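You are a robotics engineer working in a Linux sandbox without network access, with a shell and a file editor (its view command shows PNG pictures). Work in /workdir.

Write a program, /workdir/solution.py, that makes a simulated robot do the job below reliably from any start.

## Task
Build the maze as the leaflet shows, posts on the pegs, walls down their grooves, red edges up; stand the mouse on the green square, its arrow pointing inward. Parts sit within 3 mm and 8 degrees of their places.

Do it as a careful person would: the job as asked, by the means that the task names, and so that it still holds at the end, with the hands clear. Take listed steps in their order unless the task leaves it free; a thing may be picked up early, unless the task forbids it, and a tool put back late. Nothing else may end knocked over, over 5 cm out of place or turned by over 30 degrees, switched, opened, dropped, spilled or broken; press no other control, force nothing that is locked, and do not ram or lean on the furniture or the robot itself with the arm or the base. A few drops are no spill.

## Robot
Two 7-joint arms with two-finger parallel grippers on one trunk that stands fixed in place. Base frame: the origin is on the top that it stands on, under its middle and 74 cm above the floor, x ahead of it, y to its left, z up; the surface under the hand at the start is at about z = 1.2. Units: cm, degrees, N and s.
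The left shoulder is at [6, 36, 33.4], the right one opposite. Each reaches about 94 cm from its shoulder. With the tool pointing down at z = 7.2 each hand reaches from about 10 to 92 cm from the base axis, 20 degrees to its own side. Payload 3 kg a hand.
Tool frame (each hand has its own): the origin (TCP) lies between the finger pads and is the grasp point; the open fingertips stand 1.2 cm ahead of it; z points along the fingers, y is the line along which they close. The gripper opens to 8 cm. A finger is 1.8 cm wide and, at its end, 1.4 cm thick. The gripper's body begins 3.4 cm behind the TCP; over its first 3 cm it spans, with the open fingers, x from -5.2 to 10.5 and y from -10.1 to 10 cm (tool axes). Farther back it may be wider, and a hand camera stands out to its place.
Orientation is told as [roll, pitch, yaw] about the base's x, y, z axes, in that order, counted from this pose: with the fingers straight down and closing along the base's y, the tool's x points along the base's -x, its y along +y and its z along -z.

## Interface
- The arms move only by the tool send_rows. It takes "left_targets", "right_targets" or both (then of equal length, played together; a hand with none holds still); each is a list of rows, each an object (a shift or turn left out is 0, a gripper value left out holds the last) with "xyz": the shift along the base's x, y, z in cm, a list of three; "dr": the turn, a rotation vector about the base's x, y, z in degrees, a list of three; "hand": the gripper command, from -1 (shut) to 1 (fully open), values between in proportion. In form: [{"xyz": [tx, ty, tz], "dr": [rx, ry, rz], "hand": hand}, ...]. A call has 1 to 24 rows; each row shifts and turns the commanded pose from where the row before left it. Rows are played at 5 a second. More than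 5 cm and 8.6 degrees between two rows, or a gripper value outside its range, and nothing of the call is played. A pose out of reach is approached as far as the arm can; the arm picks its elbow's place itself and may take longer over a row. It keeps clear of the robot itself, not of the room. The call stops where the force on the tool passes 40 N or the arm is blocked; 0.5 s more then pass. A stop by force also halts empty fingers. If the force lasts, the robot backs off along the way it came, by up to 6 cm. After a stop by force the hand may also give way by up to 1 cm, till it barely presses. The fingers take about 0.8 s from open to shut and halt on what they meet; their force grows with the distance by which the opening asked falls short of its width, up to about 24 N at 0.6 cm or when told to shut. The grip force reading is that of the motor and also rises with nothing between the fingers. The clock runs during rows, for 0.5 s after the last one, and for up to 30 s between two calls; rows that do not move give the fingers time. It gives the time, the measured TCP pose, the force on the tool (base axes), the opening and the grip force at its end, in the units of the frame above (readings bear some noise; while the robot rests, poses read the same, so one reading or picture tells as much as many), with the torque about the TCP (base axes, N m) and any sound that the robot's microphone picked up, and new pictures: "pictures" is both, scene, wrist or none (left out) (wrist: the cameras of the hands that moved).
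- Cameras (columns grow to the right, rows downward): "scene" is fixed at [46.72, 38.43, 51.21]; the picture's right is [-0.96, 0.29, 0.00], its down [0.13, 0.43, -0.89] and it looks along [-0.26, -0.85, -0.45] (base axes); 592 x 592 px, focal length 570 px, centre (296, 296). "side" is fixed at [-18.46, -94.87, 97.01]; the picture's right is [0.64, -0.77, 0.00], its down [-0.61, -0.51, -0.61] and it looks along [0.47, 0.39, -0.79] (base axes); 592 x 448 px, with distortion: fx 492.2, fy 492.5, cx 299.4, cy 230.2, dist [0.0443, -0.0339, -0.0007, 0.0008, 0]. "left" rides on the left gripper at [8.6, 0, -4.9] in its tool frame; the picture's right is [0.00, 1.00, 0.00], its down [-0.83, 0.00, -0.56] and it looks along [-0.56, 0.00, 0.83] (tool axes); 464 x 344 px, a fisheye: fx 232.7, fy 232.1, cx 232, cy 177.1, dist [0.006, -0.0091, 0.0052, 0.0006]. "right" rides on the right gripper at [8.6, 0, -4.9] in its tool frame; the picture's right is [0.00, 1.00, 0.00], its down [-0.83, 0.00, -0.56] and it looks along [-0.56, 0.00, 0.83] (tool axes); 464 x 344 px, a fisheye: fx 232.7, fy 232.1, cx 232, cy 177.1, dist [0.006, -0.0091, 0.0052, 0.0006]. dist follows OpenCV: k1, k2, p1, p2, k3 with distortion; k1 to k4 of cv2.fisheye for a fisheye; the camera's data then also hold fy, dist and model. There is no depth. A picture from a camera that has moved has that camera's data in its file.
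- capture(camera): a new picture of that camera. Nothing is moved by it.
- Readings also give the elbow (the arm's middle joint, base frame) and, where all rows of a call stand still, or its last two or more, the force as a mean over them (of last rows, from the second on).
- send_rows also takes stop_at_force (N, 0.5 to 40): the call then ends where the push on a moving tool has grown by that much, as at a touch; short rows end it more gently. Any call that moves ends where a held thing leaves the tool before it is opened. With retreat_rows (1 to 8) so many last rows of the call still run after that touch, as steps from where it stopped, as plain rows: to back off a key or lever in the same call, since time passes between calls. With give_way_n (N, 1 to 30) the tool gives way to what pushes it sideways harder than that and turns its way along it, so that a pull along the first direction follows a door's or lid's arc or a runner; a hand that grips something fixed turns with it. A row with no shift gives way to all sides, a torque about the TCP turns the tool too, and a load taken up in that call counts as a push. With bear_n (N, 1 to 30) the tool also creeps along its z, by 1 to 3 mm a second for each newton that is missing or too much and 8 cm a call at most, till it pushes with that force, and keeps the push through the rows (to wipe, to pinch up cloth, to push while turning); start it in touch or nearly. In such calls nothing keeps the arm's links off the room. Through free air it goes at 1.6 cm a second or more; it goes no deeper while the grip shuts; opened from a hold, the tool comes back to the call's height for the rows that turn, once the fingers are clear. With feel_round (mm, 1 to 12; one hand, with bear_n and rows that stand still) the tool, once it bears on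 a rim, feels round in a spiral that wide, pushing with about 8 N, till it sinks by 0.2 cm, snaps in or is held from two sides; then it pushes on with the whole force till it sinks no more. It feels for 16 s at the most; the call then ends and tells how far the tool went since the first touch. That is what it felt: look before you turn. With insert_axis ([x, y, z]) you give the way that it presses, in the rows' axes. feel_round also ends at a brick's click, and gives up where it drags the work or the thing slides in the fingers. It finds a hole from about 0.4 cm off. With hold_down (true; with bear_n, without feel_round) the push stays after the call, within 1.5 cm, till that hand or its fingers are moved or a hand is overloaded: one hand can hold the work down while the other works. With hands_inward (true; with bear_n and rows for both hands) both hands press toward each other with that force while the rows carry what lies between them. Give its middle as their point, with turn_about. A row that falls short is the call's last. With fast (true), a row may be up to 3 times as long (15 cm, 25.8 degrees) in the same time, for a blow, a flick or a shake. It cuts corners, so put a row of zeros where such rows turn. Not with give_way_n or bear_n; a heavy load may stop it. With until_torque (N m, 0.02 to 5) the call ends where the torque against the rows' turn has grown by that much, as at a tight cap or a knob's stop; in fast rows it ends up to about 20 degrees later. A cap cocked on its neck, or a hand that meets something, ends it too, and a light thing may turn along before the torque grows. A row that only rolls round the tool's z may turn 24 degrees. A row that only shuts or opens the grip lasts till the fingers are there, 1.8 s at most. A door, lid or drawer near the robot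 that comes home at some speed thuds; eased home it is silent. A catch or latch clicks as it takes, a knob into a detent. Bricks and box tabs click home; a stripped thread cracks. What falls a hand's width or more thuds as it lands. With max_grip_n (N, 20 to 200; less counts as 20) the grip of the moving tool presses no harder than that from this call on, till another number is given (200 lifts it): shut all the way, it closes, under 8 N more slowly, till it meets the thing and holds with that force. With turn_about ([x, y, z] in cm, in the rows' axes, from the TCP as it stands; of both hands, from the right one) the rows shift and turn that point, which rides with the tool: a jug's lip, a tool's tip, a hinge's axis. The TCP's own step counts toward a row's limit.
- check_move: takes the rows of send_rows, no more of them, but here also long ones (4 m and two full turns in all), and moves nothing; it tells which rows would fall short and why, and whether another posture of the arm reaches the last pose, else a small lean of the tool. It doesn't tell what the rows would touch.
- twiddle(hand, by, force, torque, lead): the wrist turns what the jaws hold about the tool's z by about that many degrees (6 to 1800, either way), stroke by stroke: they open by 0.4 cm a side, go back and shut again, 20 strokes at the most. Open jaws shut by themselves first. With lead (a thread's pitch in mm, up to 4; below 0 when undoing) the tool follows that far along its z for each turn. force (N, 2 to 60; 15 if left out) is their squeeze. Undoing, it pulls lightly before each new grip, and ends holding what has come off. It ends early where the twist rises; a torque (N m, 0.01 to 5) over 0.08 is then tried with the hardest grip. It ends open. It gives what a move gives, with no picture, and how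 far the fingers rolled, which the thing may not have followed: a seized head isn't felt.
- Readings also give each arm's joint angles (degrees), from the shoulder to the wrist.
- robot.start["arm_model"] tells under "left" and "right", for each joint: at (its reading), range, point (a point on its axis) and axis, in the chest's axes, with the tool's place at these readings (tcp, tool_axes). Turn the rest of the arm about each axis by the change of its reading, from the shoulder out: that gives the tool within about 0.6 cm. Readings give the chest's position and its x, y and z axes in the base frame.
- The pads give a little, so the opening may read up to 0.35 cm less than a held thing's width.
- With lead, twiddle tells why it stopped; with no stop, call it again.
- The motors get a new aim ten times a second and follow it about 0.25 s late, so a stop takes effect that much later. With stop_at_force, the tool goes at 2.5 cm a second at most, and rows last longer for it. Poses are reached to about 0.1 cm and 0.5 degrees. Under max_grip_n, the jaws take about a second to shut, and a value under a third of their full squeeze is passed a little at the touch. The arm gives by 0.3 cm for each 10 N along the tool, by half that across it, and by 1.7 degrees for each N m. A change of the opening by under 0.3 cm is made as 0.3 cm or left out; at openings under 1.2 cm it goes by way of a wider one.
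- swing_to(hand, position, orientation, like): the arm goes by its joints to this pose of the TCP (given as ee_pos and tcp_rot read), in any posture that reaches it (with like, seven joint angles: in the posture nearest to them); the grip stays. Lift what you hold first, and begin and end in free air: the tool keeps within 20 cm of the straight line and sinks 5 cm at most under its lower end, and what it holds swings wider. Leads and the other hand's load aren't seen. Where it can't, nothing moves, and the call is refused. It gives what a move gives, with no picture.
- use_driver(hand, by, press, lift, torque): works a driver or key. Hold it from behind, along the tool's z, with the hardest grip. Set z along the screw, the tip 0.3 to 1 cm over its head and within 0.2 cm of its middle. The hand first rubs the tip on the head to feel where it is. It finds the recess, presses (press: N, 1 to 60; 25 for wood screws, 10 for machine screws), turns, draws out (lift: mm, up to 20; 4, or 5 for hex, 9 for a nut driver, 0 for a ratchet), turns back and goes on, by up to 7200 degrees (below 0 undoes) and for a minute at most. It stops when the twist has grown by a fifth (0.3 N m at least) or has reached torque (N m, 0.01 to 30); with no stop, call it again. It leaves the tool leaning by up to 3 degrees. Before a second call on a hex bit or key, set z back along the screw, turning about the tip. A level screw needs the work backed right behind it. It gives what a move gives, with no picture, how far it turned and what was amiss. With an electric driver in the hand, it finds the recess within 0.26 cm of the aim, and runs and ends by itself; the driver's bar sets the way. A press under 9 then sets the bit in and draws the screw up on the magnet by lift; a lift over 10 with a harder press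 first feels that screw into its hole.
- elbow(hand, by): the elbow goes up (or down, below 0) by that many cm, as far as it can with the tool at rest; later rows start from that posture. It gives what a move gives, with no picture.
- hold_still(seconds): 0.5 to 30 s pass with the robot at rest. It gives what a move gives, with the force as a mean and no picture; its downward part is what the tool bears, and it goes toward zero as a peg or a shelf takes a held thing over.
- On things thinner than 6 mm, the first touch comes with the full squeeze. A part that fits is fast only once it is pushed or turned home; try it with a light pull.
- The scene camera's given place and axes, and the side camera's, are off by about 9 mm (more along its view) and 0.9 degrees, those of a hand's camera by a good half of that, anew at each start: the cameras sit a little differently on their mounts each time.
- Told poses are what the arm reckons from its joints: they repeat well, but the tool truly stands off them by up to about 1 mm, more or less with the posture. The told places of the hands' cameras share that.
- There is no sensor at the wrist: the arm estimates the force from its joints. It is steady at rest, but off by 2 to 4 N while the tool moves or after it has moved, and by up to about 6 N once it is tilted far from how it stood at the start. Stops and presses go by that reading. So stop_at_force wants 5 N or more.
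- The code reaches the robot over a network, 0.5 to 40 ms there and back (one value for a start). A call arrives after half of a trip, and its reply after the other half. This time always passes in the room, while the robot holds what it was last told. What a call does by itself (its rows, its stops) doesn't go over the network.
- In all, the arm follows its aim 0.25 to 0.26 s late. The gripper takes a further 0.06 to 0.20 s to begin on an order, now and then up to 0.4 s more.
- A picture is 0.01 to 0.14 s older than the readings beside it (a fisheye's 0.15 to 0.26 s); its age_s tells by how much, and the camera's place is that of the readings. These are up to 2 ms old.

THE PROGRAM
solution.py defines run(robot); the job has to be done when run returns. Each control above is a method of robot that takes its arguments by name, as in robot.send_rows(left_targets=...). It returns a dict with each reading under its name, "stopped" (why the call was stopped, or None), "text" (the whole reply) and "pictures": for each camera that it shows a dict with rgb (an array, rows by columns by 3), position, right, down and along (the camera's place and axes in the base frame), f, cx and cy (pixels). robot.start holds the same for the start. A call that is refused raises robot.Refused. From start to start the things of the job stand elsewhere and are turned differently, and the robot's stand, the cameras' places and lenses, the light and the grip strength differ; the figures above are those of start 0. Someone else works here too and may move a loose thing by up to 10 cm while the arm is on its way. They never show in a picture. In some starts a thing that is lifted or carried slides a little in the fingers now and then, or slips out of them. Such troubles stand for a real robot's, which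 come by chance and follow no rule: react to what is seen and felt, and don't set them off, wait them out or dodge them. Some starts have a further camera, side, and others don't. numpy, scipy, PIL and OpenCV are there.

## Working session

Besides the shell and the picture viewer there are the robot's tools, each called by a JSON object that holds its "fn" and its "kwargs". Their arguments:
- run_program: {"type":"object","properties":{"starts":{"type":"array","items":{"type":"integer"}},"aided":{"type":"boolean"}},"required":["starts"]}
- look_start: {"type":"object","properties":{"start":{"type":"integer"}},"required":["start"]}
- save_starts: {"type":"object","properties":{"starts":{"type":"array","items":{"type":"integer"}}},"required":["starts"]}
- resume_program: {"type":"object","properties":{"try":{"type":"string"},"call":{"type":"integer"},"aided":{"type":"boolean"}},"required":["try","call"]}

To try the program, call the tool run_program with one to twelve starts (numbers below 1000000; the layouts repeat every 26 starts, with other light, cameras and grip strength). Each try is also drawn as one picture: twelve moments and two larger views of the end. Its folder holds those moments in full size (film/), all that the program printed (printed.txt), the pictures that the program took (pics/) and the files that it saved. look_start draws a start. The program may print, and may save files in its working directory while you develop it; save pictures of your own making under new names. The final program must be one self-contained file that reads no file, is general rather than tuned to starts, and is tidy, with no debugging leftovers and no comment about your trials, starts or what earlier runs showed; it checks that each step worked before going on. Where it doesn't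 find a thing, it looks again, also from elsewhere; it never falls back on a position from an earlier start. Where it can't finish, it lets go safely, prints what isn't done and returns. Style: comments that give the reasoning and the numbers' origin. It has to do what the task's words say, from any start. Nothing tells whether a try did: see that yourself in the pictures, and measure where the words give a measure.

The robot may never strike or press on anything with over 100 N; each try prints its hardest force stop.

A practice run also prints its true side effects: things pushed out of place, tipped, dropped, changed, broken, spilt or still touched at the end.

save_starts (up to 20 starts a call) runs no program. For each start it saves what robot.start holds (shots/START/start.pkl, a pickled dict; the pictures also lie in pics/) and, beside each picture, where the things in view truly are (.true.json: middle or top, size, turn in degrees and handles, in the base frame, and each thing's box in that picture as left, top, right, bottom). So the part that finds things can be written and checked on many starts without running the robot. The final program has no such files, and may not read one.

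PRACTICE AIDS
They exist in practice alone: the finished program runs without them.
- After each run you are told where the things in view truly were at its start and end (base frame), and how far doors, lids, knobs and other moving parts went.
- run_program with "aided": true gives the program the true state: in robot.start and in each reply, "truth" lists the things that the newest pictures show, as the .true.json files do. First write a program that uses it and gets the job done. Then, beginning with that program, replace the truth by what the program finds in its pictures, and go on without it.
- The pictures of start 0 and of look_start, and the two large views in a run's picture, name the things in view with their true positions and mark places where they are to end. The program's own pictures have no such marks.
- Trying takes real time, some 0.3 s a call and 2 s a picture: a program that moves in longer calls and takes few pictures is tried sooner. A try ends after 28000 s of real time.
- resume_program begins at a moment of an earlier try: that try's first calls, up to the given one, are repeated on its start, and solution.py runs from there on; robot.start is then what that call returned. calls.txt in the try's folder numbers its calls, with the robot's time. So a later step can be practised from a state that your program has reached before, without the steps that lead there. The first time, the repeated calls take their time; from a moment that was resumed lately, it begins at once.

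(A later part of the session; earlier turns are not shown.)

```bash
cd /workdir && cat src/80_plan.py
```

```text
# ---------------------------------------------------------------------------
# Grips
# ---------------------------------------------------------------------------

HOVER = 6.5  # over a grip's pose: a held part's foot then passes 1.7 cm over the rim
SLACK = 0.7  # how much wider than a part the fingers open to let it go
STAND_OFF = 15.0  # how far from the part a hand begins and ends a handover


def tip_depth(tilt, roll=0):
    """How far the lowest corner of a pad lies under the TCP."""
    return 1.2 * np.cos(np.radians(tilt)) + 0.9 * abs(np.sin(np.radians(tilt))) + abs(roll) / 20


class Grip:
    """How a hand holds a part. The TCP is at base in the part's frame, whose y is the line on
    which the fingers close; the hand is tilted about that line (above 0 the camera goes up).
    Where nothing else reaches, it may come rolled and skewed; the closing pads then turn
    the part to suit them. up is the way out, in the part's frame."""

    def __init__(self, kind, base, tilt=0, roll=0, skew=0, cost=0, up=Z):
        self.kind, self.base, self.up, self.upright = kind, base, up, base[2, 2] > 0.99
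        self.holding = base @ turn('y', tilt) @ DOWN
        coming = base @ turn('z', skew) @ turn('x', roll) @ turn('y', tilt) @ DOWN
        self.width = np.ptp(self.between(self.holding, (0,), 0))
        # The fingers pass the part with 0.5 cm to spare, all the way down.
        passed = self.between(coming, np.arange(0, HEIGHT, 0.6), 0.25)
        self.coming, self.opening = coming @ shift(y=(passed.min() + passed.max()) / 2), np.ptp(passed) + 1.0
        self.cost = cost + abs(tilt) / 30 + abs(roll) / 15 + abs(skew) / 20
        self.name = (base[:3, 3].round(1).tolist(), base[:3, 1].round().tolist(), round(tilt), round(roll), round(skew)) #DEV

    def between(self, tool, heights, margin):
        """Where along the closing line the part lies in the fingers' way."""
        x, y, z = np.vstack([apply(inv(pose(place=height * self.up) @ tool), CLOUD[self.kind]) for height in heights]).T
        return y[(np.abs(x) < 0.9 + margin) & (z < 1.2 + margin)]


def upright_grip(kind, offset, tilt, roll=0, skew=0):
    """The pads cover the upper half of a post or wall; a little less where the box on the hand's back comes low."""
    return Grip(kind, shift(offset, 0, 2.8 + max(tilt - 40, 0) / 100), tilt, roll, skew, abs(offset) / 3)


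def mouse_grips(tilt, roll=0, skew=0):
    """By its block from before and behind, by its wheels, or from nose to tail."""
    return [Grip('mouse', flat(x, 0, side + flip, clear + tip_depth(tilt, roll)), tilt, roll, skew, cost) for flip in (0, 180)
            for x, clear, side, cost in ((BLOCK_AT, 0.9, 90, 0), (BLOCK_AT, 0.5, 0, 0.3), (0, 0.17, 90, 1.5))]


def by_cost(grips):
    return sorted((grip for grip in grips if grip.opening <= 8), key=lambda grip: grip.cost)


@functools.cache
def fine_grips(kind):
    """Those that are exact enough to build with."""
    tilts = (0, 12, -10, 24)
    if kind == 'mouse':
        return by_cost(grip for tilt in tilts for grip in mouse_grips(tilt))
    if kind == 'post':
        return by_cost(upright_grip(kind, 0, tilt) for tilt in tilts)
    # A wall right before an arm's base can be put in only from the side, held by its very end.
    sideways = [(3, 36), (3.6, 48), (3.9, 60)]
    return by_cost(upright_grip(kind, *each) for each in list(itertools.product((0, 1.8, -1.8, 3), tilts)) + sideways)


@functools.cache
def rough_grips(kind):
    """All those that will do to move an upright part to a handier place."""
    dice, tilts = np.random.default_rng(0), (0, 12, -10, 24, -22, 36, 48, 60)
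    if kind == 'mouse':
        return by_cost(grip for each in itertools.product(tilts, (0, 12, -12), (0, 18, -18)) for grip in mouse_grips(*each))
    offsets, skew = ((0, 1.8, -1.8, 3, -3, 3.9, -3.9, 4.4, -4.4), 60) if kind == 'wall' else ((0,), 35)
    return by_cost([upright_grip(kind, offset, tilt) for offset in offsets[:7] for tilt in tilts]
                   + [upright_grip(kind, dice.choice(offsets), dice.choice(tilts + (60, 60, -26)), dice.choice((0, dice.uniform(-26, 26))),
                                   dice.uniform(-skew, skew)) for _ in range(250 * len(offsets))])


def fallen_grips(kind, frame):
    """Grips for a post or wall that lies anyhow: across each of its axes that is about level, as deep as may be."""
    up, grips = frame[2, :3], []
    for axis, sign in itertools.product((X, Y, Z)[kind == 'wall':], (1, -1)):
        if abs(axis @ up) > 0.75:
            continue
        along = np.cross(sign * axis, up) / norm(np.cross(axis, up))
        level = pose(np.array([along, sign * axis, np.cross(along, sign * axis)]).T, HEIGHT / 2 * Z)
        x, _, z = apply(inv(level), CLOUD[kind]).T
        slope = np.degrees(np.arcsin(sign * axis @ up))
        rolls = (0, 14, -14) if abs(slope) < 8 else (0, -slope / 2, -slope)
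        for share, tilt, roll, depth in itertools.product((0, 0.55, -0.55, 0.8, -0.8), (0, 20, -16, 36), rolls, (2, 1.4, 0.83, 0.6)):
            offset = share * x.max()
            height = z[np.abs(x - offset) < 0.6].max() - depth + tip_depth(tilt)
            grips.append(Grip(kind, level @ shift(offset, 0, height), tilt, roll, 0, 2 + 2.5 * max(1.4 - depth, 0) + abs(share), up))
    return by_cost(grips)


@functools.lru_cache(500)
def taking_grips(given):
    """The upright grips by which the other hand can take over a part that one holds by the given grip, as (cost, grip)."""
    found = []
    offsets = (1.8, -1.8, 3, -3, 0) if given.kind == 'wall' else (0,)
    for offset, tilt, angle in itertools.product(offsets, (0, 15, 30, -12, -24), ALIKE[given.kind]):
        # 0.3 cm higher than for building, which leaves the other fingers room on a post.
        grip = Grip(given.kind, turn('z', angle) @ shift(offset, 0, 3.1), tilt, cost=abs(offset) / 3)
        moments = ([((given.holding, given.width), (shift(z=back) @ grip.holding, grip.opening + 1)) for back in (0, 1.5, 4, 8)]
                   + [((given.holding @ shift(z=-back), given.width + SLACK), (grip.holding, grip.width)) for back in (0, 1.5, 4, 8)])
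        gap = np.inf
        for moment in moments:
            gap = min(gap, hands_apart(*moment)) if gap > 0.2 else 0
        if gap > 0.2:
            found.append((grip.cost / 2 + 3 * max(0.9 - gap, 0), grip))
    return sorted(found, key=lambda each: each[0])


# ---------------------------------------------------------------------------
# Choosing a part, an arm and a grip
# ---------------------------------------------------------------------------

class Way:
    """A way straight down for a hand that stands at tool in a part's frame. Of the part's
    like poses it takes the one that suits the arm best; it may have to end short of it."""

    def __init__(self, space, frame, tool, opening, turns=(0,), shorts=(0,)):
        self.arm, self.cost, self.frame, self.postures, self.short = space.arm, np.inf, frame, [], 0
        for short, angle in itertools.product(shorts, turns):
            if short < self.cost:
                turned = frame @ turn('z', angle)
                cost, postures = space.descent([shift(z=height) @ turned @ tool for height in (short, HOVER / 2, HOVER)], hand_balls(opening))
                if cost + short < self.cost:
                    self.cost, self.frame, self.postures, self.short = cost + short, turned, postures, short
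        self.end = shift(z=self.short) @ self.frame @ tool


class Move:
    """What is done next with a part. The hand goes down the way fetch. With a grip it takes the part,
    to a slot if there is a way bring; without one it drags the part by the shift drag."""

    def __init__(self, cost=np.inf, part=None, fetch=None, grip=None, bring=None, drag=None):
        self.cost, self.part, self.fetch, self.grip, self.bring, self.drag = cost, part, fetch, grip, bring, drag


class Planner(Surveyor):

    def way_to_part(self, space, part, grip):
        return Way(space, part.frame, grip.coming, grip.opening, ALIKE[part.kind] if part.upright else (0,))

    def way_to_slot(self, space, slot, tool, width):
        # A wall that is well in its grooves may be let go early; it slides down by itself.
        return Way(space, self.room.board @ seat(slot), tool, width + SLACK, ALIKE[slot[0]], (0, 0.8, 1.4, 2.0) if slot[0] == 'wall' else (0,))

    def direct(self, slot, parts, without=(), known=None):
        """The cheapest move of one of these parts straight into a slot. The ways to the slot are kept in known."""
        best, known = Move(), {} if known is None else known
        parts = [part for part in parts if part.upright and part.kind == slot[0]]
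        for arm in sorted(self.arms, key=self.handicap):
            space = self.space(arm, without)
            for grip in fine_grips(slot[0]):
                cost = self.handicap(arm) + grip.cost
                if cost >= best.cost or not parts:
                    break
                if (arm, grip) not in known:
                    known[arm, grip] = self.way_to_slot(space, slot, grip.holding, grip.width)
                bring = known[arm, grip]
                for part in parts:
                    if cost + bring.cost < best.cost:
                        fetch = self.way_to_part(space, part, grip)
                        if cost + bring.cost + fetch.cost < best.cost:
                            best = Move(cost + bring.cost + fetch.cost, part, fetch, grip, bring)
        return best

    def pick(self, parts, without=()):
        """The cheapest way to take up one of these parts at all."""
        best = Move()
        for part in parts:
            grips = rough_grips(part.kind) if part.upright else fallen_grips(part.kind, part.frame)
            for arm in self.arms:
                space = self.space(arm, without)
                for grip in grips:
                    cost = self.handicap(arm) + grip.cost
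                    if cost >= best.cost:
                        break
                    fetch = self.way_to_part(space, part, grip)
                    cost += fetch.cost
                    if cost < best.cost and not grip.upright:
                        # What the other hand cannot take over will have to be laid down and taken again.
                        cost += min((each for each, _ in taking_grips(grip)), default=6)
                    if cost < best.cost:
                        best = Move(cost, part, fetch, grip)
        return best

    def touch(self, part, point, drag=NONE):
        """The cheapest way to set the shut fingers on a part at a point of its top, and to shift them from there."""
        best = Move()
        for arm, tilt, yaw in itertools.product(self.arms, (0, 20, 40, 50, 60), range(0, 360, 30)):
            cost, tool = self.handicap(arm) + tilt / 20, shift(z=tip_depth(tilt)) @ turn('y', tilt) @ DOWN
            if cost < best.cost:
                space = self.space(arm, [part])
                ways = [Way(space, flat(*(point + share * drag)[:2], yaw, point[2]), tool, 0) for share in np.linspace(0, 1, 1 + int(norm(drag)))]
                cost += max(way.cost for way in ways)
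                if cost < best.cost:
                    best = Move(cost, part, ways[0], drag=drag)
        return best

    def dragging(self, part):
        """A drag that gets a part out of a tight place: to where it can be taken, or else to where it has more room."""
        room, options = self.room, []
        around = Boxes(room.things([part])[1:] + room.blockers())
        bodies = Boxes(MAST + [room.easel()] + [(shift(*arm.shoulder[:2]), (-7, -7, 0), (7, 7, 30)) for arm in self.arms])
        points = apply(part.frame, CLOUD[part.kind][::5])
        for length, heading in itertools.product((1.5, 3, 5, 8, 12), np.radians(np.arange(0, 360, 22.5))):
            drag = length * np.array([np.cos(heading), np.sin(heading), 0])
            gaps = [around.distance(points + share * drag).min() for share in np.linspace(0, 1, 2 + int(2 * length))]
            end = part.middle + drag
            if min(gaps) > min(gaps[0], 0.2) - 0.1 and (room.on_board(end) == room.on_board(part.middle)) and (room.on_board(end) or room.on_table(end)):
                options.append((length / 10 - min(gaps[-1], 4) - min(bodies.distance(end), 15) / 3, drag))
        near = points[norm(points[:, :2] - part.middle[:2]) < 0.9]
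        top, best = np.r_[part.middle[:2], near[:, 2].max()], Move()
        for cost, drag in sorted(options, key=lambda option: option[0])[:8]:
            move = self.touch(part, top, drag)
            if move.part:
                there = Loose(part.kind, laid_flat(part.kind, pose(place=drag) @ part.frame, room.floor(top)))
                move.cost += cost + min(self.pick([there], [part]).cost, 30)
                best = min(best, move, key=lambda each: each.cost)
        return best

    def moves(self, slot):
        """Moves toward filling a slot, in the order of preference; some may be impossible."""
        room = self.room
        parts = [part for part in room.loose if part.kind == slot[0]]
        others = [part for part in room.loose if part.kind != slot[0]]
        # What has fallen on the board is easiest to get at before more walls stand,
        # and a wall in the open side would fence in what is right before it.
        front = slot[0] == 'wall' and slot[1][1] == slot[2][1] == 0
        strays = [part for part in room.loose if room.on_board(part.middle) or front and apart(part.frame, room.board @ seat(slot)) < 8]
        yield self.direct(slot, [part for part in strays if room.on_board(part.middle)], strays)
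        yield self.pick(strays)
        yield from (self.dragging(part) for part in strays if not part.upright)
        yield self.direct(slot, parts)
        yield self.pick(parts)
        # Parts of other kinds may stand in the way.
        hemmed = self.pick(parts, others).part
        for other in sorted(others, key=lambda other: apart(other.frame, hemmed.frame))[:3] if hemmed else ():
            yield self.pick([other])
        yield from map(self.dragging, parts)

    def order(self, step):
        """A step's slots, those nearest to an arm's base first: the hand has least room there."""
        return sorted(step, key=lambda slot: min(apart(self.room.board @ seat(slot), pose(place=arm.shoulder)) for arm in self.arms))

    # -- where a held part can go --

    def spots(self):
        """Free places on the table beside and before the board, the roomiest first."""
        things = Boxes(self.room.things() + self.room.blockers())
        spots = [self.room.board @ shift(x, y) for x in range(-20, 9, 4) for y in range(-48, 49, 4)]
        spots = [(things.distance(spot[:3, 3] + Z), spot) for spot in spots if self.room.on_table(spot[:3, 3])]
        return [spot for room, spot in sorted(spots, key=lambda each: -each[0]) if room > 5.5]

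    def staging(self, arm, rest, slot):
        """The way down to a free spot for the held part, resting at rest; or None. A part
        for the slot should be able to go into it from there."""
        held, space, known, options = arm.held, self.space(arm), {}, []
        for spot in self.spots():
            for yaw in range(0, 360, 45):
                way = Way(space, spot @ turn('z', yaw) @ rest, inv(held.frame), held.width + SLACK)
                if way.cost < np.inf:
                    part = Loose(held.kind, way.frame)
                    onward = self.direct(slot, [part], known=known).cost if part.upright and held.kind == slot[0] else 0
                    options.append((way.cost + min(onward, 100), way))
            if sum(cost < 100 for cost, _ in options) > 20 or len(options) > 200:
                break
        return min(options, key=lambda option: option[0])[1] if options else None

    def meeting(self, giver):
        """Where the other hand can take over the giver's part: its grip, and the postures
        of the giver and of the taker at STAND_OFF; or None."""
        taker, holding, best = self.other(giver), inv(giver.held.frame), (np.inf, None)
        give_space, take_space = self.space(giver), self.space(taker)
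        dice = np.random.default_rng(len(self.room.mishaps))
        for grip_cost, grip in taking_grips(giver.held.grip)[:6]:
            # Both hands point down as well as they can, each from its own side.
            ahead, across = grip.holding[:3, 2] + holding[:3, 2], grip.holding[:3, 2] - holding[:3, 2]
            level = Rotation.align_vectors([np.sign(giver.shoulder[1]) * Y, -Z], [across, ahead + 0.01], [np.inf, 1])[0]
            for _ in range(60):
                middle, askew = dice.uniform((26, -32, 15), (46, 32, 27)), dice.normal(0, (15, 15, 35))
                frame = twist(np.r_[middle, askew]) @ pose(level.as_matrix()) @ shift(z=-HEIGHT / 2)
                # A part that fell from here would be harder to get off the board than off the table.
                cost = grip_cost + middle[2] / 10 + self.room.on_board(middle) + max(2 * (frame @ holding)[2, 2] + 1, 0)
                give_cost, gives = give_space.descent([frame @ holding @ shift(z=-back) for back in (STAND_OFF, STAND_OFF / 2, 0)], giver.shape(), 5)
                if cost + give_cost < best[0]:
                    line = [frame @ shift(z=back) @ grip.holding for back in (0, STAND_OFF / 2, STAND_OFF)]
                    take_cost, takes = take_space.descent(line, hand_balls(grip.opening), 5)
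                    if cost + give_cost + take_cost < best[0]:
                        takes = takes[Space(self.room, taker, gives[0]).link_gaps(takes) > STAND_OFF / 3]
                        if len(takes):
                            best = cost + give_cost + take_cost, (grip, gives[:1], takes)
        note('meeting cost', best[0]) #DEV
        return best[1]
```

```bash
cd /workdir && cat src/90_work.py; cat dev/brief.sh dev/lib.py dev/x7.py
```

```text
# ---------------------------------------------------------------------------
# Taking parts up and putting them in
# ---------------------------------------------------------------------------

ENTRY = {'post': PEG[1], 'wall': HEIGHT, 'mouse': 0.0}  # how high a part's foot is where it meets its peg or grooves
PROBES = [(0, 0), (0, 0), (0, 0.1), (0, -0.1), (0.1, 0), (-0.1, 0)]  # a tongue has about this much play in its groove


class Fitter(Planner):

    def __init__(self, robot):
        super().__init__(robot)
        self.heading = None  # (arm, the tool's pose that it is on its way to)

    def head_for(self, way):
        self.heading = way.arm, way.end
        self.go(way.arm, way.postures)

    def lower(self, arm, tool, height, force):
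        """Straight down till the tool is this high over a pose, or is stopped by this force."""
        return arm.move(shift(z=tool[2, 3] + height - arm.tool[2, 3]) @ arm.tool, 0.15, stop_at_force=force)

    def let_go(self, arm, frame):
        """Releases the held part, which is then at frame."""
        held, arm.held = arm.held, None
        part = Loose(held.kind, frame)
        self.room.loose.append(part)
        arm.jaws(held.width + SLACK)
        arm.rise(arm.tool[2, 3] + HOVER - 1)
        return part

    # -- taking up --

    def find_again(self, arm, part):
        """A close look at a part and what is round it; someone may have moved it."""
        view = arm.look()
        self.observe(arm, view)
        if part in self.room.loose:
            blockers = self.room.blockers(arm) + self.room.things([part])[1:]
            frame, share = (fit_standing(view, part.kind, part.frame, self.room.blockers(arm)) if part.standing else
                            fit_fallen([view], part.kind, part.frame, blockers, 0.1))
            note('again', untwist(inv(part.frame) @ frame).round(2), round(share, 2)) #DEV
            if share > (0.5 if part.standing else 0.3):
                part.frame, part.seen_from = frame, norm(frame[:3, 3] - view.camera[:3, 3])
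                return
            self.lose(part)
        raise Failed(f'a {part.kind} is no longer where it was')

    def fetch(self, move):
        arm, part, grip = move.fetch.arm, move.part, move.grip
        self.calibrate(arm)
        arm.jaws(grip.opening)
        self.head_for(move.fetch)
        self.find_again(arm, part)
        frame = nearest_alike(part.kind, part.frame, move.fetch.frame)
        tool = frame @ grip.coming
        if apart(frame, move.fetch.frame) > 1.5 or angle_between(frame, move.fetch.frame) > 12:
            raise Failed(f'the {part.kind} has been moved')
        if self.space(arm).descent([tool, shift(z=HOVER / 2) @ tool], hand_balls(grip.opening), 0.05)[0] == np.inf or not arm.can_reach(tool):
            raise Failed(f'the {part.kind} cannot be taken as planned')
        # The fingertips may just touch the floor beside a flat part.
        if not arm.move(shift(z=HOVER / 2) @ tool) or not arm.move(tool, 0.5, stop_at_force=8) and arm.tool[2, 3] > tool[2, 3] + 0.25:
            raise Failed(f'the fingers met something on their way down to a {part.kind}')
        arm.jaws(0)
        if abs(arm.opening - grip.width) > 0.4:
            arm.jaws(grip.opening)
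            raise Failed(f'the fingers did not close on the {part.kind}')
        self.room.loose.remove(part)
        arm.held = Held(grip, arm.opening)
        arm.rise(max(tool[2, 3] + HOVER, FLOOR + HEIGHT + 1.5 + tool[2, 3] - apply(frame, CLOUD[part.kind])[:, 2].min()))

    def sight_held(self, arm, view):
        """Reads from a picture how a part sits in an arm's fingers by now; tells whether it shows."""
        held = arm.held
        frame, share, slid = fit_held(view, held, arm.tool)
        if share > 0.35:
            held.frame = frame
            held.expected = frame if slid else held.expected
        return share > 0.35

    # -- putting in --

    def aim(self, arm, place, height, short):
        """Brings the held part to this height over a place on the board; returns the tool's pose that seats it.

        Part and board are measured in one picture, so the errors of arm and camera cancel."""
        for _ in range(3):
            view = arm.look()
            if not self.sight_held(arm, view):
                raise Failed(f'the {arm.held.kind} does not show in the fingers as it should')
            board = self.sight_board(arm, view, near=place)
            tool = (self.room.board if board is None else board) @ place @ inv(arm.held.frame)
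            steady = apart(tool, arm.tool) < 0.4 and angle_between(tool, arm.tool) < 2.5
            line = [shift(z=each) @ tool for each in (short, HOVER / 2)]
            if not steady and self.space(arm).descent(line, hand_balls(arm.held.width + SLACK), 0)[0] == np.inf:
                self.heading = None
                raise Failed(f'the {arm.held.kind} has slid too far in the fingers')
            arm.move(shift(z=height + 1.2 * (not steady)) @ tool)
            if steady:
                return tool
        raise Failed(f'the {arm.held.kind} does not keep still')

    def engage(self, arm, place, short):
        """Gets the held post on its peg or wall into its grooves; returns the tool's pose that seats it."""
        kind, entry = arm.held.kind, ENTRY[arm.held.kind]
        for probe in PROBES:
            tool = self.aim(arm, place, entry + 0.5, short)
            if not arm.can_reach(shift(z=short) @ tool):
                raise Failed(f'the hand cannot bring the {kind} down')
            arm.settle(shift(z=entry + 0.3) @ tool @ arm.held.frame @ shift(*probe) @ inv(arm.held.frame))
            if kind == 'mouse':
                return tool
            # Feeling round presses with 8 N, which would swivel a wall that is held off its middle.
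            if not self.lower(arm, tool, entry - 0.5, 6) and abs(arm.held.grip.base[0, 3]) < 0.5:
                note('blocked', (arm.tool[:3, 3] - tool[:3, 3]).round(3)) #DEV
                arm.play_rows([{}], bear_n=8, feel_round=3, insert_axis=[0, 0, -1])
                note('FEEL', (arm.tool[:3, 3] - tool[:3, 3]).round(3)) #DEV
            seated = tool @ arm.held.frame
            self.sight_held(arm, arm.look())
            off = untwist(inv(seated) @ arm.tool @ arm.held.frame)
            note('engaged?', off.round(2)) #DEV
            if off[2] < entry - 0.3 and norm(off[3:]) < 2.5:
                return seated @ inv(arm.held.frame)
            arm.rise(arm.tool[2, 3] + 2.5)
        raise Failed(f'the {kind} does not go in')

    def insert(self, way, slot):
        arm, place = way.arm, inv(self.room.board) @ way.frame
        self.head_for(way)
        tool = self.engage(arm, place, way.short)
        if arm.tool[2, 3] > tool[2, 3] + way.short + 0.4:
            self.lower(arm, tool, way.short + 0.3, 12)
        if not way.short:
            self.lower(arm, tool, -0.2, 7)
        note('seated', (arm.tool[:3, 3] - tool[:3, 3]).round(3)) #DEV
        self.confirm(arm, self.let_go(arm, self.room.board @ place), slot)

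    def confirm(self, arm, part, slot):
        """Measures how a released part sits in its slot. It counts as built with 0.05 cm and
        3 degrees to spare on the task's limits; otherwise it stays a loose part."""
        view = arm.look()
        place = nearest_alike(part.kind, seat(slot), inv(self.room.board) @ part.frame)
        board = self.sight_board(arm, view, near=place)
        there = (self.room.board if board is None else board) @ place
        # Pegs and grooves leave a part free only to sit high, and a wall also to slant.
        spread, heights = (((0.4, 0.4, 0.02, 0.1, 0.1, 5), (0,)) if part.kind == 'mouse' else
                           ((0.08, 0.05, 0.4, 1, 3, 1.5), (0, 0.6, 1.2, 1.8, 2.4, 3.0, 3.6)))
        results = [fit([view], TOP_EDGES[part.kind], there @ shift(z=height), spread, (6, 4, 3, 2, 2)) for height in heights]
        frame, share = max(results, key=lambda result: result[1])
        off = untwist(inv(there) @ frame)
        note('result', slot, off.round(2), round(share, 2)) #DEV
        if share < 0.45:
            self.lose(part)
        elif norm(off[:3]) < 0.25 and norm(off[3:]) < 5:
            self.room.loose.remove(part)
            self.room.built.append(slot)
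        else:
            part.frame = self.room.board @ place @ twist(off)

    def touch_down(self, way, force):
        """Sets the shut fingers on a part."""
        way.arm.jaws(0)
        self.head_for(way)
        if not way.arm.move(shift(z=0.8) @ way.end, 1.0, stop_at_force=8):
            raise Failed('the fingers met something on their way down')
        self.lower(way.arm, way.end, -0.6, force)

    def press_home(self, part, slot):
        """Looks how a part sits in its slot, and presses on it where it is highest."""
        part.presses += 1
        reach = 2.5 * (part.kind == 'wall' and abs(part.frame[2, 0]) > 0.02) * np.sign(part.frame[2, 0])
        top = apply(part.frame, (reach, 0, TALL[part.kind]))
        way = self.touch(part, np.r_[top[:2], max(top[2], FLOOR + HEIGHT + 0.2)]).fetch
        if way:
            if part.kind != 'mouse' and top[2] > FLOOR + HEIGHT + 0.15:
                self.touch_down(way, 8)
                self.lower(way.arm, way.end, FLOOR + HEIGHT - top[2] - 0.3, 15)
                way.arm.rise(way.end[2, 3] + HOVER - 2)
            else:
                self.head_for(way)
            self.confirm(way.arm, part, slot)

    # -- putting right --

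    def drag(self, move):
        """Draws a part along under the fingertips. 0.1 cm past the touch they press with about 3 N more."""
        arm, part = move.fetch.arm, move.part
        self.touch_down(move.fetch, 6)
        self.lose(part)
        arm.move(pose(place=move.drag - 0.1 * Z) @ arm.tool, 0.4, stop_at_force=15)

    def set_down(self, way):
        arm = way.arm
        self.head_for(way)
        view = arm.look()
        self.sight_held(arm, view)
        self.observe(arm, view)
        if Boxes(self.room.things()).distance(apply(way.frame, CLOUD[arm.held.kind][::5])).min() < 0.5:
            raise Failed('the spot is no longer free')
        tool = way.frame @ inv(arm.held.frame)
        arm.move(shift(z=1.5) @ tool, 1.0, stop_at_force=8)
        self.lower(arm, tool, -0.3, 5)
        note('set down', (arm.tool[:3, 3] - tool[:3, 3]).round(3)) #DEV
        self.let_go(arm, way.frame)

    def hand_over(self, giver, grip, gives, takes):
        """The other hand takes the giver's part by its top."""
        taker = self.other(giver)
        self.heading = giver, giver.links(gives)[0][0]
        taker.jaws(grip.opening + 1)
        self.go(giver, gives)
        self.travel(taker, takes)
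        try:
            for back in (6, 3):
                tool = giver.tool @ giver.held.frame @ shift(z=back) @ grip.holding
                if not taker.can_reach(tool) or not taker.move(tool, 1.5, stop_at_force=8):
                    raise Failed('the hands cannot meet')
                view = taker.look()
                giver.read(taker.reading)
                self.sight_held(giver, view)
            tool = giver.tool @ giver.held.frame @ grip.holding
            if hands_apart((giver.tool, giver.opening), (tool, taker.opening)) < 0 or not taker.move(tool, 0.5, stop_at_force=8):
                raise Failed('the hands are in each other\'s way')
            taker.jaws(0)
            if abs(taker.opening - grip.width) > 0.4:
                taker.jaws(grip.opening + 1)
                raise Failed(f'the other hand did not close on the {grip.kind}')
            width, giver.held, taker.held = giver.held.width, None, Held(grip, taker.opening)
            giver.jaws(width + SLACK)
        finally:
            leaving = giver if taker.held else taker
            leaving.move(leaving.tool @ shift(z=-STAND_OFF), 1.5)

    def put_away(self, arm, slot):
        """Gets a held part a step nearer to standing upright on a free spot."""
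        held = arm.held
        way = self.staging(arm, np.eye(4), slot) if held.frame[2, 2] < -0.4 else None
        if not way and held.offers < 3 and held.kind != 'mouse':
            held.offers += 1
            self.calibrate(self.other(arm))
            meeting = self.meeting(arm)
            if meeting:
                return self.hand_over(arm, *meeting)
        way = way or self.staging(arm, laid_flat(held.kind, inv(held.grip.base) @ held.grip.holding @ held.frame), slot)
        if not way:
            raise Failed(f'there is no free spot for the {held.kind}')
        self.set_down(way)


# ---------------------------------------------------------------------------
# The job
# ---------------------------------------------------------------------------

class Builder(Fitter):

    def clear_hands(self):
        """Up into free air, wherever a step has left them."""
        for arm in self.arms:
            arm.rise(FLOOR + HEIGHT + 4.5)

    def step(self, slot):
        """Does the next thing that filling a slot calls for."""
        room = self.room
        self.heading = None
        self.clear_hands()
        for arm in self.arms:
            if arm.held:
                note('PUT AWAY', arm.side, arm.held.kind) #DEV
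                return self.put_away(arm, slot)
        if self.hints:
            return self.search()
        for part in room.loose:
            if part.kind == slot[0] and part.frame[2, 2] > 0.95 and apart(part.frame, room.board @ seat(slot)) < 0.5 and part.presses < 2:
                return self.press_home(part, slot)
        move = next((move for move in self.moves(slot) if move.part), None)
        if move is None:
            # Nothing seems possible: look again, and give what went wrong before another chance.
            note('NO PLAN', [(part.kind, part.middle.round(1)) for part in room.loose]) #DEV
            room.mishaps.clear()
            for part in [part for part in room.loose if part.kind == slot[0]]:
                self.lose(part)
            self.hints.append(room.board[:3, 3])
            raise Stuck(f'no {slot[0]} is within reach')
        note('PLAN', slot, move.fetch.arm.side, move.part.kind, move.part.middle.round(1), move.grip.name if move.grip else ('DRAG', move.drag), round(move.cost, 2), 'direct short %.1f' % move.bring.short if move.bring else 'relay') #DEV
        if move.grip is None:
            return self.drag(move)
        self.fetch(move)
        if move.bring:
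            self.insert(move.bring, slot)

    def fill(self, slot):
        dead_ends = 0
        for _ in range(40):
            try:
                self.step(slot)
            except Slipped as loss:
                note('LOSS', loss, untwist(loss.frame).round(1)) #DEV
                self.hints.append(loss.frame[:3, 3])
            except Stuck:
                dead_ends += 1
                if dead_ends > 2:
                    raise
            except Failed as fault:
                note('FAULT', fault) #DEV
                if self.heading:
                    self.room.mishaps.append(self.heading)
            if slot in self.room.built:
                return
        raise Failed(f'the {slot[0]} would not go in')

    def build(self):
        arm = self.locate_board()
        self.calibrate(arm)
        self.locate_leaflet(arm)
        self.search()
        for step in LEAFLET:
            for slot in self.order(step):
                self.fill(slot)

    def retire(self):
        """Leaves the hands empty and clear."""
        for arm in self.arms:
            with contextlib.suppress(Failed):
                if arm.held:
                    arm.move(shift(z=-arm.tool[2, 3]) @ arm.tool, 0.5, stop_at_force=6)
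                    self.let_go(arm, arm.tool @ arm.held.frame)
                self.clear_hands()
                self.park(arm)


def run(robot):
    builder = Builder(robot)
    try:
        builder.build()
    except Failed as fault:
        undone = [slot for step in LEAFLET for slot in step if slot not in builder.room.built]
        print(f'Not finished: {fault}. Still to be put in:', ', '.join(f'{kind} at {places}' for kind, *places in undone))
    builder.retire()
#!/bin/bash
grep -n "PLAN\|SLID\|blocked\|FAULT\|LOSS\|SLIP\|check_move\|gone\|DEV\|fallen\|PUT AWAY\|meeting$3" $1/log.txt | sed 's/  # //; s/  */ /g; s/\.0\b//g; s/, /,/g' | cut -c1-${2:-150}
import glob, pickle, numpy as np
from PIL import Image
def load(upto='99'):
    g={'log':lambda *a:None,'note':print,'keep':lambda *a:None,'dump':lambda *a:None}
    fs=[f for f in sorted(glob.glob('/workdir/src/*.py')) if f.split('/')[-1][:2]<=upto and 'dev' not in f.split('/')[-1]]
    src=''.join(open(f).read() for f in fs)
    open('/tmp/sol_lib.py','w').write(src)
    exec(compile(src,'/tmp/sol_lib.py','exec'),g)
    return g
def getview(G,f):
    d=pickle.load(open(f,'rb')); v=G['View'](d['pic'],d['tool'],d['mount'],d['opening']); v.d=d; return v


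_CARRY=[0]; _insert=Fitter.insert
def _dropping(self, way, slot):
    _CARRY[0]+=1; arm=way.arm
    seed=int(abs(self.room.board[1,3])*1000)
    dice=np.random.default_rng(seed+_CARRY[0]); plan=np.random.default_rng(seed)
    if _CARRY[0] in (plan.integers(1,7), plan.integers(8,12), plan.integers(13,18)):
        share=dice.uniform(0.3,1.0); goal=min(way.postures,key=lambda g:norm(g-arm.joints))
        a=arm.tool[:3,3].copy(); self.head_for(way); b=arm.tool[:3,3]
        off=(a-b)*(1-share)*[1,1,0]; off*=min(1,16/norm(off)); off[:2]+=dice.normal(0,1.5,2)
        t=pose(place=off)@arm.tool
        if self.space(arm).descent([arm.tool,t],arm.shape(),0.5)[0]<np.inf and arm.can_reach(t): arm.move(t,4)
        held,arm.held=arm.held,None
        note('DEV DROP',held.kind,arm.tool[:3,3].round(1))
        arm.play_rows([{'xyz':[1.5*np.cos(seed+_CARRY[0]),1.5*np.sin(seed+_CARRY[0]),0.3],'hand':0.0 if held.kind!='mouse' else 1.0}]*3)
        raise Slipped(held.kind,arm.tool@held.frame)
    return _insert(self,way,slot)
Fitter.insert=_dropping
```

```bash
cd /workdir && ls runs/ | tail -8; sed -n 1015,1075p runs/020_start26/log.txt | cut -c1-190; cat dev/show.py dev/t18.py | head -80
```

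```text
016_start3
017_start9
018_start9
019_start9
020_start26
020_start28
020_start42
020_start43
    1027.1 r rows [46.15, -58.31, 7.98] [0.1, -0.2, -0.1] F[-1.0, 0.9, 0.1] w0.97 g22.0 j[-9, 16, -18, 145, 14, 21, -39] 
    1028.6 r rows [46.08, -58.27, 7.98] [0.1, -0.2, -0.1] F[-0.4, 0.7, -0.1] w0.97 g22.3 j[-9, 16, -18, 145, 14, 21, -39] 
    1029.3 r rows [46.09, -58.26, 7.82] [0.3, 0.3, -0.1] F[-1.1, 0.2, 1.4] w0.97 g21.8 j[-9, 16, -18, 144, 14, 21, -39] 
    1030.0 r rows [46.05, -58.25, 7.81] [0.1, -0.1, 0.4] F[-0.7, 0.1, 1.3] w0.97 g22.4 j[-9, 16, -17, 145, 14, 20, -40] 
    1031.8 r rows [46.1, -58.24, 7.05] [0.1, -0.2, 0.4] F[-1.4, -0.3, 2.3] w0.97 g22.0 j[-10, 17, -16, 144, 15, 20, -40] 
  # view v162 cpu 196
  # held [-0.01  0.13 -0.01  0.02  0.14 -0.1 ] 0.6 0.68 
  # engaged? [ 0.02  0.    3.02  0.07 -0.11  0.35]
    1037.4 r rows [46.12, -58.23, 4.38] [0.1, -0.2, 0.4] F[-1.4, 0.4, 1.0] w0.97 g21.7 j[-12, 22, -13, 143, 18, 16, -43] 
    1038.7 r rows [46.1, -58.25, 4.0] [0.1, 0.0, 0.4] F[-2.4, 1.3, 4.5] w0.97 g21.4 j[-13, 22, -13, 143, 19, 16, -43] 
  # seated [ 0.015 -0.014 -0.029]
    1039.6 r rows [46.12, -58.26, 3.8] [0.1, 0.0, 0.4] F[-0.9, -0.1, 0.6] w1.67 g0.1 j[-13, 23, -13, 143, 19, 16, -43] 
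    1041.0 r rows [46.05, -58.22, 9.37] [0.1, 0.0, 0.4] F[-1.3, 0.6, 0.4] w1.67 g0.1 j[-8, 13, -19, 145, 11, 23, -38] 
  # view v163 cpu 196
  # sight board 0.74 [ 0.008  0.038  0.013  0.059  0.087 -0.037]
  # result ('wall', (3, 2), (3, 3)) [-0.01 -0.01  0.2   0.18  0.26  0.21] 0.85
  # PLAN ('wall', (1, 0), (1, 1)) right wall [17.8 -8.2  1.8] ([0.0, 0.0, 2.8], [0.0, 1.0, 0.0], 24, 0, 0) 2.36 direct short 0.0
    1060.3 r rows [46.07, -58.22, 9.37] [0.1, 0.0, 0.4] F[-1.3, 0.6, 0.0] w1.97 g0.0 j[-8, 13, -19, 145, 11, 23, -38] 
    1062.0 r swing(0) [45.61, -19.87, 13.44] [9.5, -0.2, -3.2] F[0.2, -0.4, -0.5] w1.97 g0.0 j[18, 1, 4, 153, 22, 23, 5] 
    1063.4 r swing(1) [17.79, -8.26, 9.35] [0.0, 23.7, -4.0] F[-0.7, 0.2, -0.5] w1.97 g0.1 j[37, -3, 24, 164, 41, 36, 28] 
  # view v164 cpu 213
  #   seen wall [  6.25 -18.87   0.  ] 134.3 0.62
  #   seen wall [17.77 -8.25 -0.  ] 176.2 1.0
  #   seen wall [ 17.61 -24.44  -0.  ] 140.5 0.85
  # again [ 0. -0. -0. -0. -0.  0.] 1.0
    1065.5 r rows [17.72, -8.22, 6.07] [0.0, 24.0, -3.9] F[-0.3, 0.3, 1.5] w1.97 g0.0 j[37, 6, 24, 163, 43, 29, 25] 
    1067.5 r rows [17.78, -8.24, 2.72] [0.1, 24.0, -4.0] F[0.4, 1.7, 2.0] w1.97 g0.0 j[37, 15, 25, 161, 45, 22, 21] 
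    1068.6 r rows [17.78, -8.24, 2.71] [0.1, 24.0, -4.0] F[0.2, 1.7, 1.9] w0.97 g22.2 j[37, 15, 25, 161, 45, 22, 21] 
    1070.1 r rows [17.83, -8.28, 9.35] [0.1, 24.0, -4.0] F[-0.8, 0.9, -1.0] w0.97 g22.5 j[37, -3, 24, 164, 41, 36, 28] 
    1073.5 r swing(0) [26.89, -38.94, 10.54] [-0.1, 24.1, 0.1] F[0.5, 4.1, -0.5] w0.97 g22.4 j[-57, -25, 63, 172, 29, 49, -26] 
  # view v165 cpu 213
  # held [-0.02  0.11  0.12 -0.08  0.23  0.03] 0.91 0.93 
  # sight board 0.62 [-0.021  0.055  0.051 -0.055  0.019  0.016]
    1075.7 r rows [26.9, -38.99, 8.03] [0.2, 23.6, -0.3] F[0.5, 0.0, 0.6] w0.97 g22.3 j[-66, -16, 69, 173, 24, 40, -22] 
    1076.5 r rows [26.93, -38.99, 7.84] [-0.4, 23.8, 0.0] F[0.6, 0.6, 0.0] w0.97 g21.8 j[-67, -16, 70, 173, 23, 39, -21] 
    1077.2 r rows [26.86, -39.1, 7.81] [0.4, 24.0, 0.3] F[1.1, 1.8, -0.7] w0.97 g22.8 j[-67, -15, 70, 173, 23, 40, -22] 
    1077.9 r rows [26.85, -38.93, 7.82] [0.1, 23.7, -0.1] F[1.2, 2.3, 0.0] w0.97 g22.4 j[-66, -15, 70, 173, 23, 39, -22] 
    1079.7 r rows [26.87, -38.94, 7.08] [0.2, 23.7, -0.1] F[-0.3, 1.8, 1.3] w0.97 g22.2 j[-71, -12, 73, 173, 20, 37, -19] 
  # view v166 cpu 214
  # held [-0.01  0.11  0.13 -0.11  0.14  0.12] 0.93 0.93 
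  # engaged? [ 0.    0.07  3.16  0.13 -0.18 -0.09]
    1085.4 r rows [26.83, -38.96, 4.27] [0.2, 23.7, -0.1] F[-0.4, 1.5, 1.5] w0.97 g22.4 j[-115, -10, 117, 172, 19, 29, -18] 
    1086.9 r rows [26.86, -38.98, 3.92] [0.2, 23.8, -0.1] F[-0.2, 1.7, 2.0] w0.97 g22.0 j[-118, -11, 120, 171, 22, 29, -20] STOP stopped in row 4 (right hand): the force on the tool changed 
  # seated [-0.016  0.027  0.004]
    1087.8 r rows [26.86, -38.98, 3.91] [0.2, 23.8, -0.1] F[-0.3, 1.3, 1.1] w1.67 g0.0 j[-118, -11, 120, 171, 22, 29, -20] 
    1089.3 r rows [26.83, -38.91, 9.42] [0.0, 23.6, -0.2] F[0.6, 0.0, -1.3] w1.67 g0.1 j[-134, 21, 116, 172, -33, 47, 17] 
  # view v167 cpu 214
  # sight board 0.61 [ 0.003  0.045  0.022 -0.046  0.028 -0.012]
  # result ('wall', (1, 0), (1, 1)) [-0.03  0.03  0.84 -0.73 -0.6  -0.18] 0.85
    1092.3 r rows [26.84, -38.9, 9.4] [0.1, 23.7, -0.2] F[0.8, -0.1, -1.2] w0.0 g16.8 j[-134, 21, 116, 172, -32, 47, 17] 
    1093.6 r swing(4) [26.84, -38.85, 13.66] [0.1, 40.1, -0.1] F[0.9, 2.2, -0.4] w0.0 g17.3 j[-123, 20, 113, 162, -21, 70, 13] 
    1096.4 r rows [26.9, -38.88, 7.97] [0.0, 39.9, 0.4] F[-0.8, 2.4, 1.4] w0.0 g17.3 j[-108, -11, 107, 162, 9, 55, -12] 
    1098.9 r rows [26.82, -38.87, 6.56] [-0.1, 39.8, 0.3] F[-0.8, 2.3, 1.7] w0.0 g17.1 j[-114, -16, 115, 162, 16, 53, -17] 
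    1100.4 r rows [26.82, -38.87, 6.31] [-0.1, 39.8, 0.3] F[-0.3, 1.4, 2.7] w0.0 g17.5 j[-114, -17, 116, 162, 17, 53, -18] STOP stopped in row 4 (right hand): the force on the tool changed b
    1101.9 r rows [26.83, -38.91, 11.65] [-0.4, 39.8, -0.1] F[0.6, 2.4, -1.7] w0.0 g18.2 j[-117, 15, 107, 162, -19, 65, 11] 
  # view v168 cpu 215
  # sight board 0.81 [-0.001  0.069 -0.003 -0.02   0.032  0.04 ]
  # result ('wall', (1, 0), (1, 1)) [ 0.02  0.02  1.33 -0.47  1.95 -0.4 ] 1.0
    1104.4 r rows [26.84, -38.87, 11.61] [-0.3, 39.9, 0.0] F[1.0, 2.2, -1.5] w0.0 g17.1 j[-117, 15, 107, 162, -19, 65, 11] 
    1105.5 r swing(3) [24.54, -38.87, 14.18] [0.1, 39.9, 0.2] F[0.9, 1.6, -0.1] w0.0 g16.6 j[-127, 30, 113, 165, -28, 74, 19] 
    1108.3 r rows [24.52, -38.9, 8.59] [0.1, 40.1, -0.2] F[0.4, 1.8, 1.4] w0.0 g17.3 j[-103, 12, 91, 166, -20, 57, 10] 
import sys,pickle,numpy as np,cv2
from PIL import Image
# show.py out scale cols flip files...
out,sc,cols,flip=sys.argv[1],float(sys.argv[2]),int(sys.argv[3]),int(sys.argv[4])
ims=[]
for f in sys.argv[5:]:
    crop=None
    if '@' in f: f,c=f.split('@'); crop=[int(x) for x in c.split(',')]
    if f.endswith('.pkl'):
        d=pickle.load(open(f,'rb')); im=d['pic']['rgb'] if 'pic' in d else d['rgb']
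    else: im=np.array(Image.open(f).convert('RGB'))
    if crop: im=im[crop[1]:crop[3],crop[0]:crop[2]]
    if flip: im=im[::-1,::-1]
    im=cv2.resize(np.ascontiguousarray(im),None,fx=sc,fy=sc,interpolation=cv2.INTER_CUBIC)
    cv2.putText(im,f.split('/')[-1][:-4],(3,14),cv2.FONT_HERSHEY_SIMPLEX,0.5,(0,255,255),1)
    ims.append(im)
h=max(x.shape[0] for x in ims); w=max(x.shape[1] for x in ims)
rows=-(-len(ims)//cols)
M=np.zeros((h*rows,w*cols,3),np.uint8)
for j,x in enumerate(ims): M[(j//cols)*h:(j//cols)*h+x.shape[0],(j%cols)*w:(j%cols)*w+x.shape[1]]=x
Image.fromarray(M).save(out)
import sys,time; sys.path.insert(0,'dev')
from lib import *
import cv2
G=load('60'); globals().update(G)
def draw(v,kind,frame,col=(0,255,255),im=None,sc=2):
    im=cv2.resize(v.rgb,None,fx=sc,fy=sc,interpolation=cv2.INTER_CUBIC) if im is None else im
    hx,hy=(3.9,0.5) if kind=='wall' else HALF[kind]
    C=np.array(list(itertools.product((-hx,hx),(-hy,hy),(0,TALL[kind]))))
    for i,j in itertools.combinations(range(8),2):
        if (C[i]!=C[j]).sum()==1:
            p=(v.project(apply(frame,np.linspace(C[i],C[j],6)))+0.5)*sc-0.5
            cv2.polylines(im,[np.round(p*16).astype(np.int32)],False,(0,0,255) if C[i][2]>0 and C[j][2]>0 else col,1,cv2.LINE_AA,4)
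    return im
def crop(v,im,pt,sc=2,h=130):
    x,y=((v.project(np.array(pt,float))+0.5)*sc).astype(int); im=cv2.copyMakeBorder(im,h*3,h*3,h*3,h*3,0)
    x=np.clip(x,-h,v.rgb.shape[1]*sc+h); y=np.clip(y,-h,v.rgb.shape[0]*sc+h)
    return im[y+2*h:y+4*h,x+2*h:x+4*h]
if __name__=='__main__':
    rows=[]
    for run,ids,seeds,built in (('013_start21',(40,41,42),[(43,-54,2)],LEAFLET[0]),('013_start4',(13,16,17),[(37,12,1),(32.4,9.3,1)],[])):
        views=[getview(G,f'runs/{run}/v{i:03d}.pkl') for i in ids]
        b=[l for l in open(f'runs/{run}/log.txt') if 'adjust' in l][4]; x,y=map(float,b.split('[')[1].split()[:2])
        board=flat(x,y,0)
        room=Room([]); room.board=board; room.built=list(built); room.leaflet=board@shift(18)
        for seed in seeds:
            t=time.time(); r=find_fallen(views,np.array(seed,float),room.things(),[room.easel()]); print(time.time()-t)
            if r:
                room.loose.append(Loose(*r))
                rows.append(np.hstack([crop(v,draw(v,*r),seed) for v in views]))
    Image.fromarray(np.vstack(rows)).save('/tmp/a.png')
```

```bash
cd /workdir && export OMP_NUM_THREADS=1; grep -n "result (" runs/020_start26/log.txt | cut -c1-120; python dev/show.py /tmp/a.png 1.5 2 0 runs/020_start26/v16{3,5,7,8}.pkl
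```

```text
156:  # result ('post', (1, 1)) [-0.02  0.01  0.05 -0.15  0.39 -0.02] 1.0
190:  # result ('post', (2, 1)) [-0.02  0.01  0.01 -0.34  0.26 -0.02] 1.0
366:  # result ('post', (3, 1)) [-0.01 -0.01  0.05  0.3   0.84 -0.05] 1.0
399:  # result ('post', (1, 2)) [-0.03  0.01  0.07 -0.3  -0.4   0.05] 1.0
434:  # result ('post', (2, 2)) [-0.03 -0.    0.03 -0.03 -0.25  0.29] 1.0
469:  # result ('post', (3, 2)) [-0.01  0.01  0.08 -0.38  0.68  0.22] 1.0
500:  # result ('wall', (2, 1), (2, 2)) [ 0.01 -0.    0.39 -0.04 -1.1  -0.08] 0.91
509:  # result ('wall', (2, 1), (2, 2)) [-0.01 -0.04  0.02  1.25  1.03 -0.35] 0.91
539:  # result ('wall', (2, 2), (3, 2)) [-0.01  0.    0.47 -0.14 -1.15 -0.07] 0.94
549:  # result ('wall', (2, 2), (3, 2)) [ 0.01 -0.02 -0.14  0.4  -0.57  0.28] 0.93
1030:  # result ('wall', (3, 2), (3, 3)) [-0.01 -0.01  0.2   0.18  0.26  0.21] 0.85
1063:  # result ('wall', (1, 0), (1, 1)) [-0.03  0.03  0.84 -0.73 -0.6  -0.18] 0.85
1072:  # result ('wall', (1, 0), (1, 1)) [ 0.02  0.02  1.33 -0.47  1.95 -0.4 ] 1.0
1081:  # result ('wall', (1, 0), (1, 1)) [ 0.    0.01  1.24 -0.29  0.5  -0.8 ] 0.75
1111:  # result ('wall', (1, 0), (1, 1)) [ 0.01 -0.01  1.04  0.36  0.51 -0.15] 0.88
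1120:  # result ('wall', (1, 0), (1, 1)) [ 0.02 -0.01  1.42  0.19  2.6  -0.21] 1.0
1129:  # result ('wall', (1, 0), (1, 1)) [ 0.    0.01  1.25 -0.2   0.4  -0.42] 0.75
1159:  # result ('wall', (1, 0), (1, 1)) [-0.    0.02  0.97 -0.37  0.77 -0.34] 0.85
1168:  # result ('wall', (1, 0), (1, 1)) [ 0.02  0.01  1.39 -0.34  2.32 -0.5 ] 1.0
1177:  # result ('wall', (1, 0), (1, 1)) [-0.01  0.01  1.81 -0.37 -0.47 -0.75] 0.75
1205:  # result ('wall', (1, 0), (1, 1)) [ 0.01  0.01  1.12 -0.33  0.08  0.18] 0.82
1214:  # result ('wall', (1, 0), (1, 1)) [ 0.02  0.01  1.37 -0.32  2.42 -0.19] 1.0
1223:  # result ('wall', (1, 0), (1, 1)) [ 0.    0.01  1.24 -0.21  0.28 -0.66] 0.75
1379:  # result ('wall', (1, 0), (1, 1)) [-0.    0.01  0.84 -0.27 -0.19  0.09] 0.85
1388:  # result ('wall', (1, 0), (1, 1)) [ 0.02  0.01  1.38 -0.38  2.43 -0.24] 1.0
1397:  # result ('wall', (1, 0), (1, 1)) [ 0.    0.01  1.24 -0.23  0.34 -0.41] 0.75
1427:  # result ('wall', (1, 0), (1, 1)) [ 0.01 -0.    1.05  0.08  0.93 -0.09] 0.85
1436:  # result ('wall', (1, 0), (1, 1)) [ 0.02 -0.01  0.84  0.12  2.31  0.2 ] 1.0
1445:  # result ('wall', (1, 0), (1, 1)) [ 0.01 -0.    0.09  0.    1.56 -0.  ] 0.75
1501:  # result ('wall', (1, 1), (1, 2)) [-0.02  0.01 -0.01 -0.23  1.46 -0.49] 0.91
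1532:  # result ('wall', (3, 1), (4, 1)) [-0.01  0.02  0.35 -0.42 -0.19  0.09] 0.85
1541:  # result ('wall', (3, 1), (4, 1)) [ 0.03 -0.01 -0.1   0.7   0.47 -0.37] 0.82
1613:  # result ('wall', (1, 0), (2, 0)) [-0.03 -0.01  0.04  0.34  1.63 -0.31] 0.94
1672:  # result ('wall', (2, 0), (3, 0)) [-0.02 -0.01  0.06  0.16  1.63  0.03] 0.91
1766:  # result ('wall', (3, 0), (4, 0)) [-0.01 -0.01  0.26  0.22 -0.3   0.  ] 0.88
1775:  # result ('wall', (3, 0), (4, 0)) [-0.    0.01 -0.11 -0.72  1.01 -0.12] 0.56
1803:  # result ('mouse', (0.5, 0.5)) [ 0.05 -0.15  0.    0.02 -0.    0.35] 0.92
```

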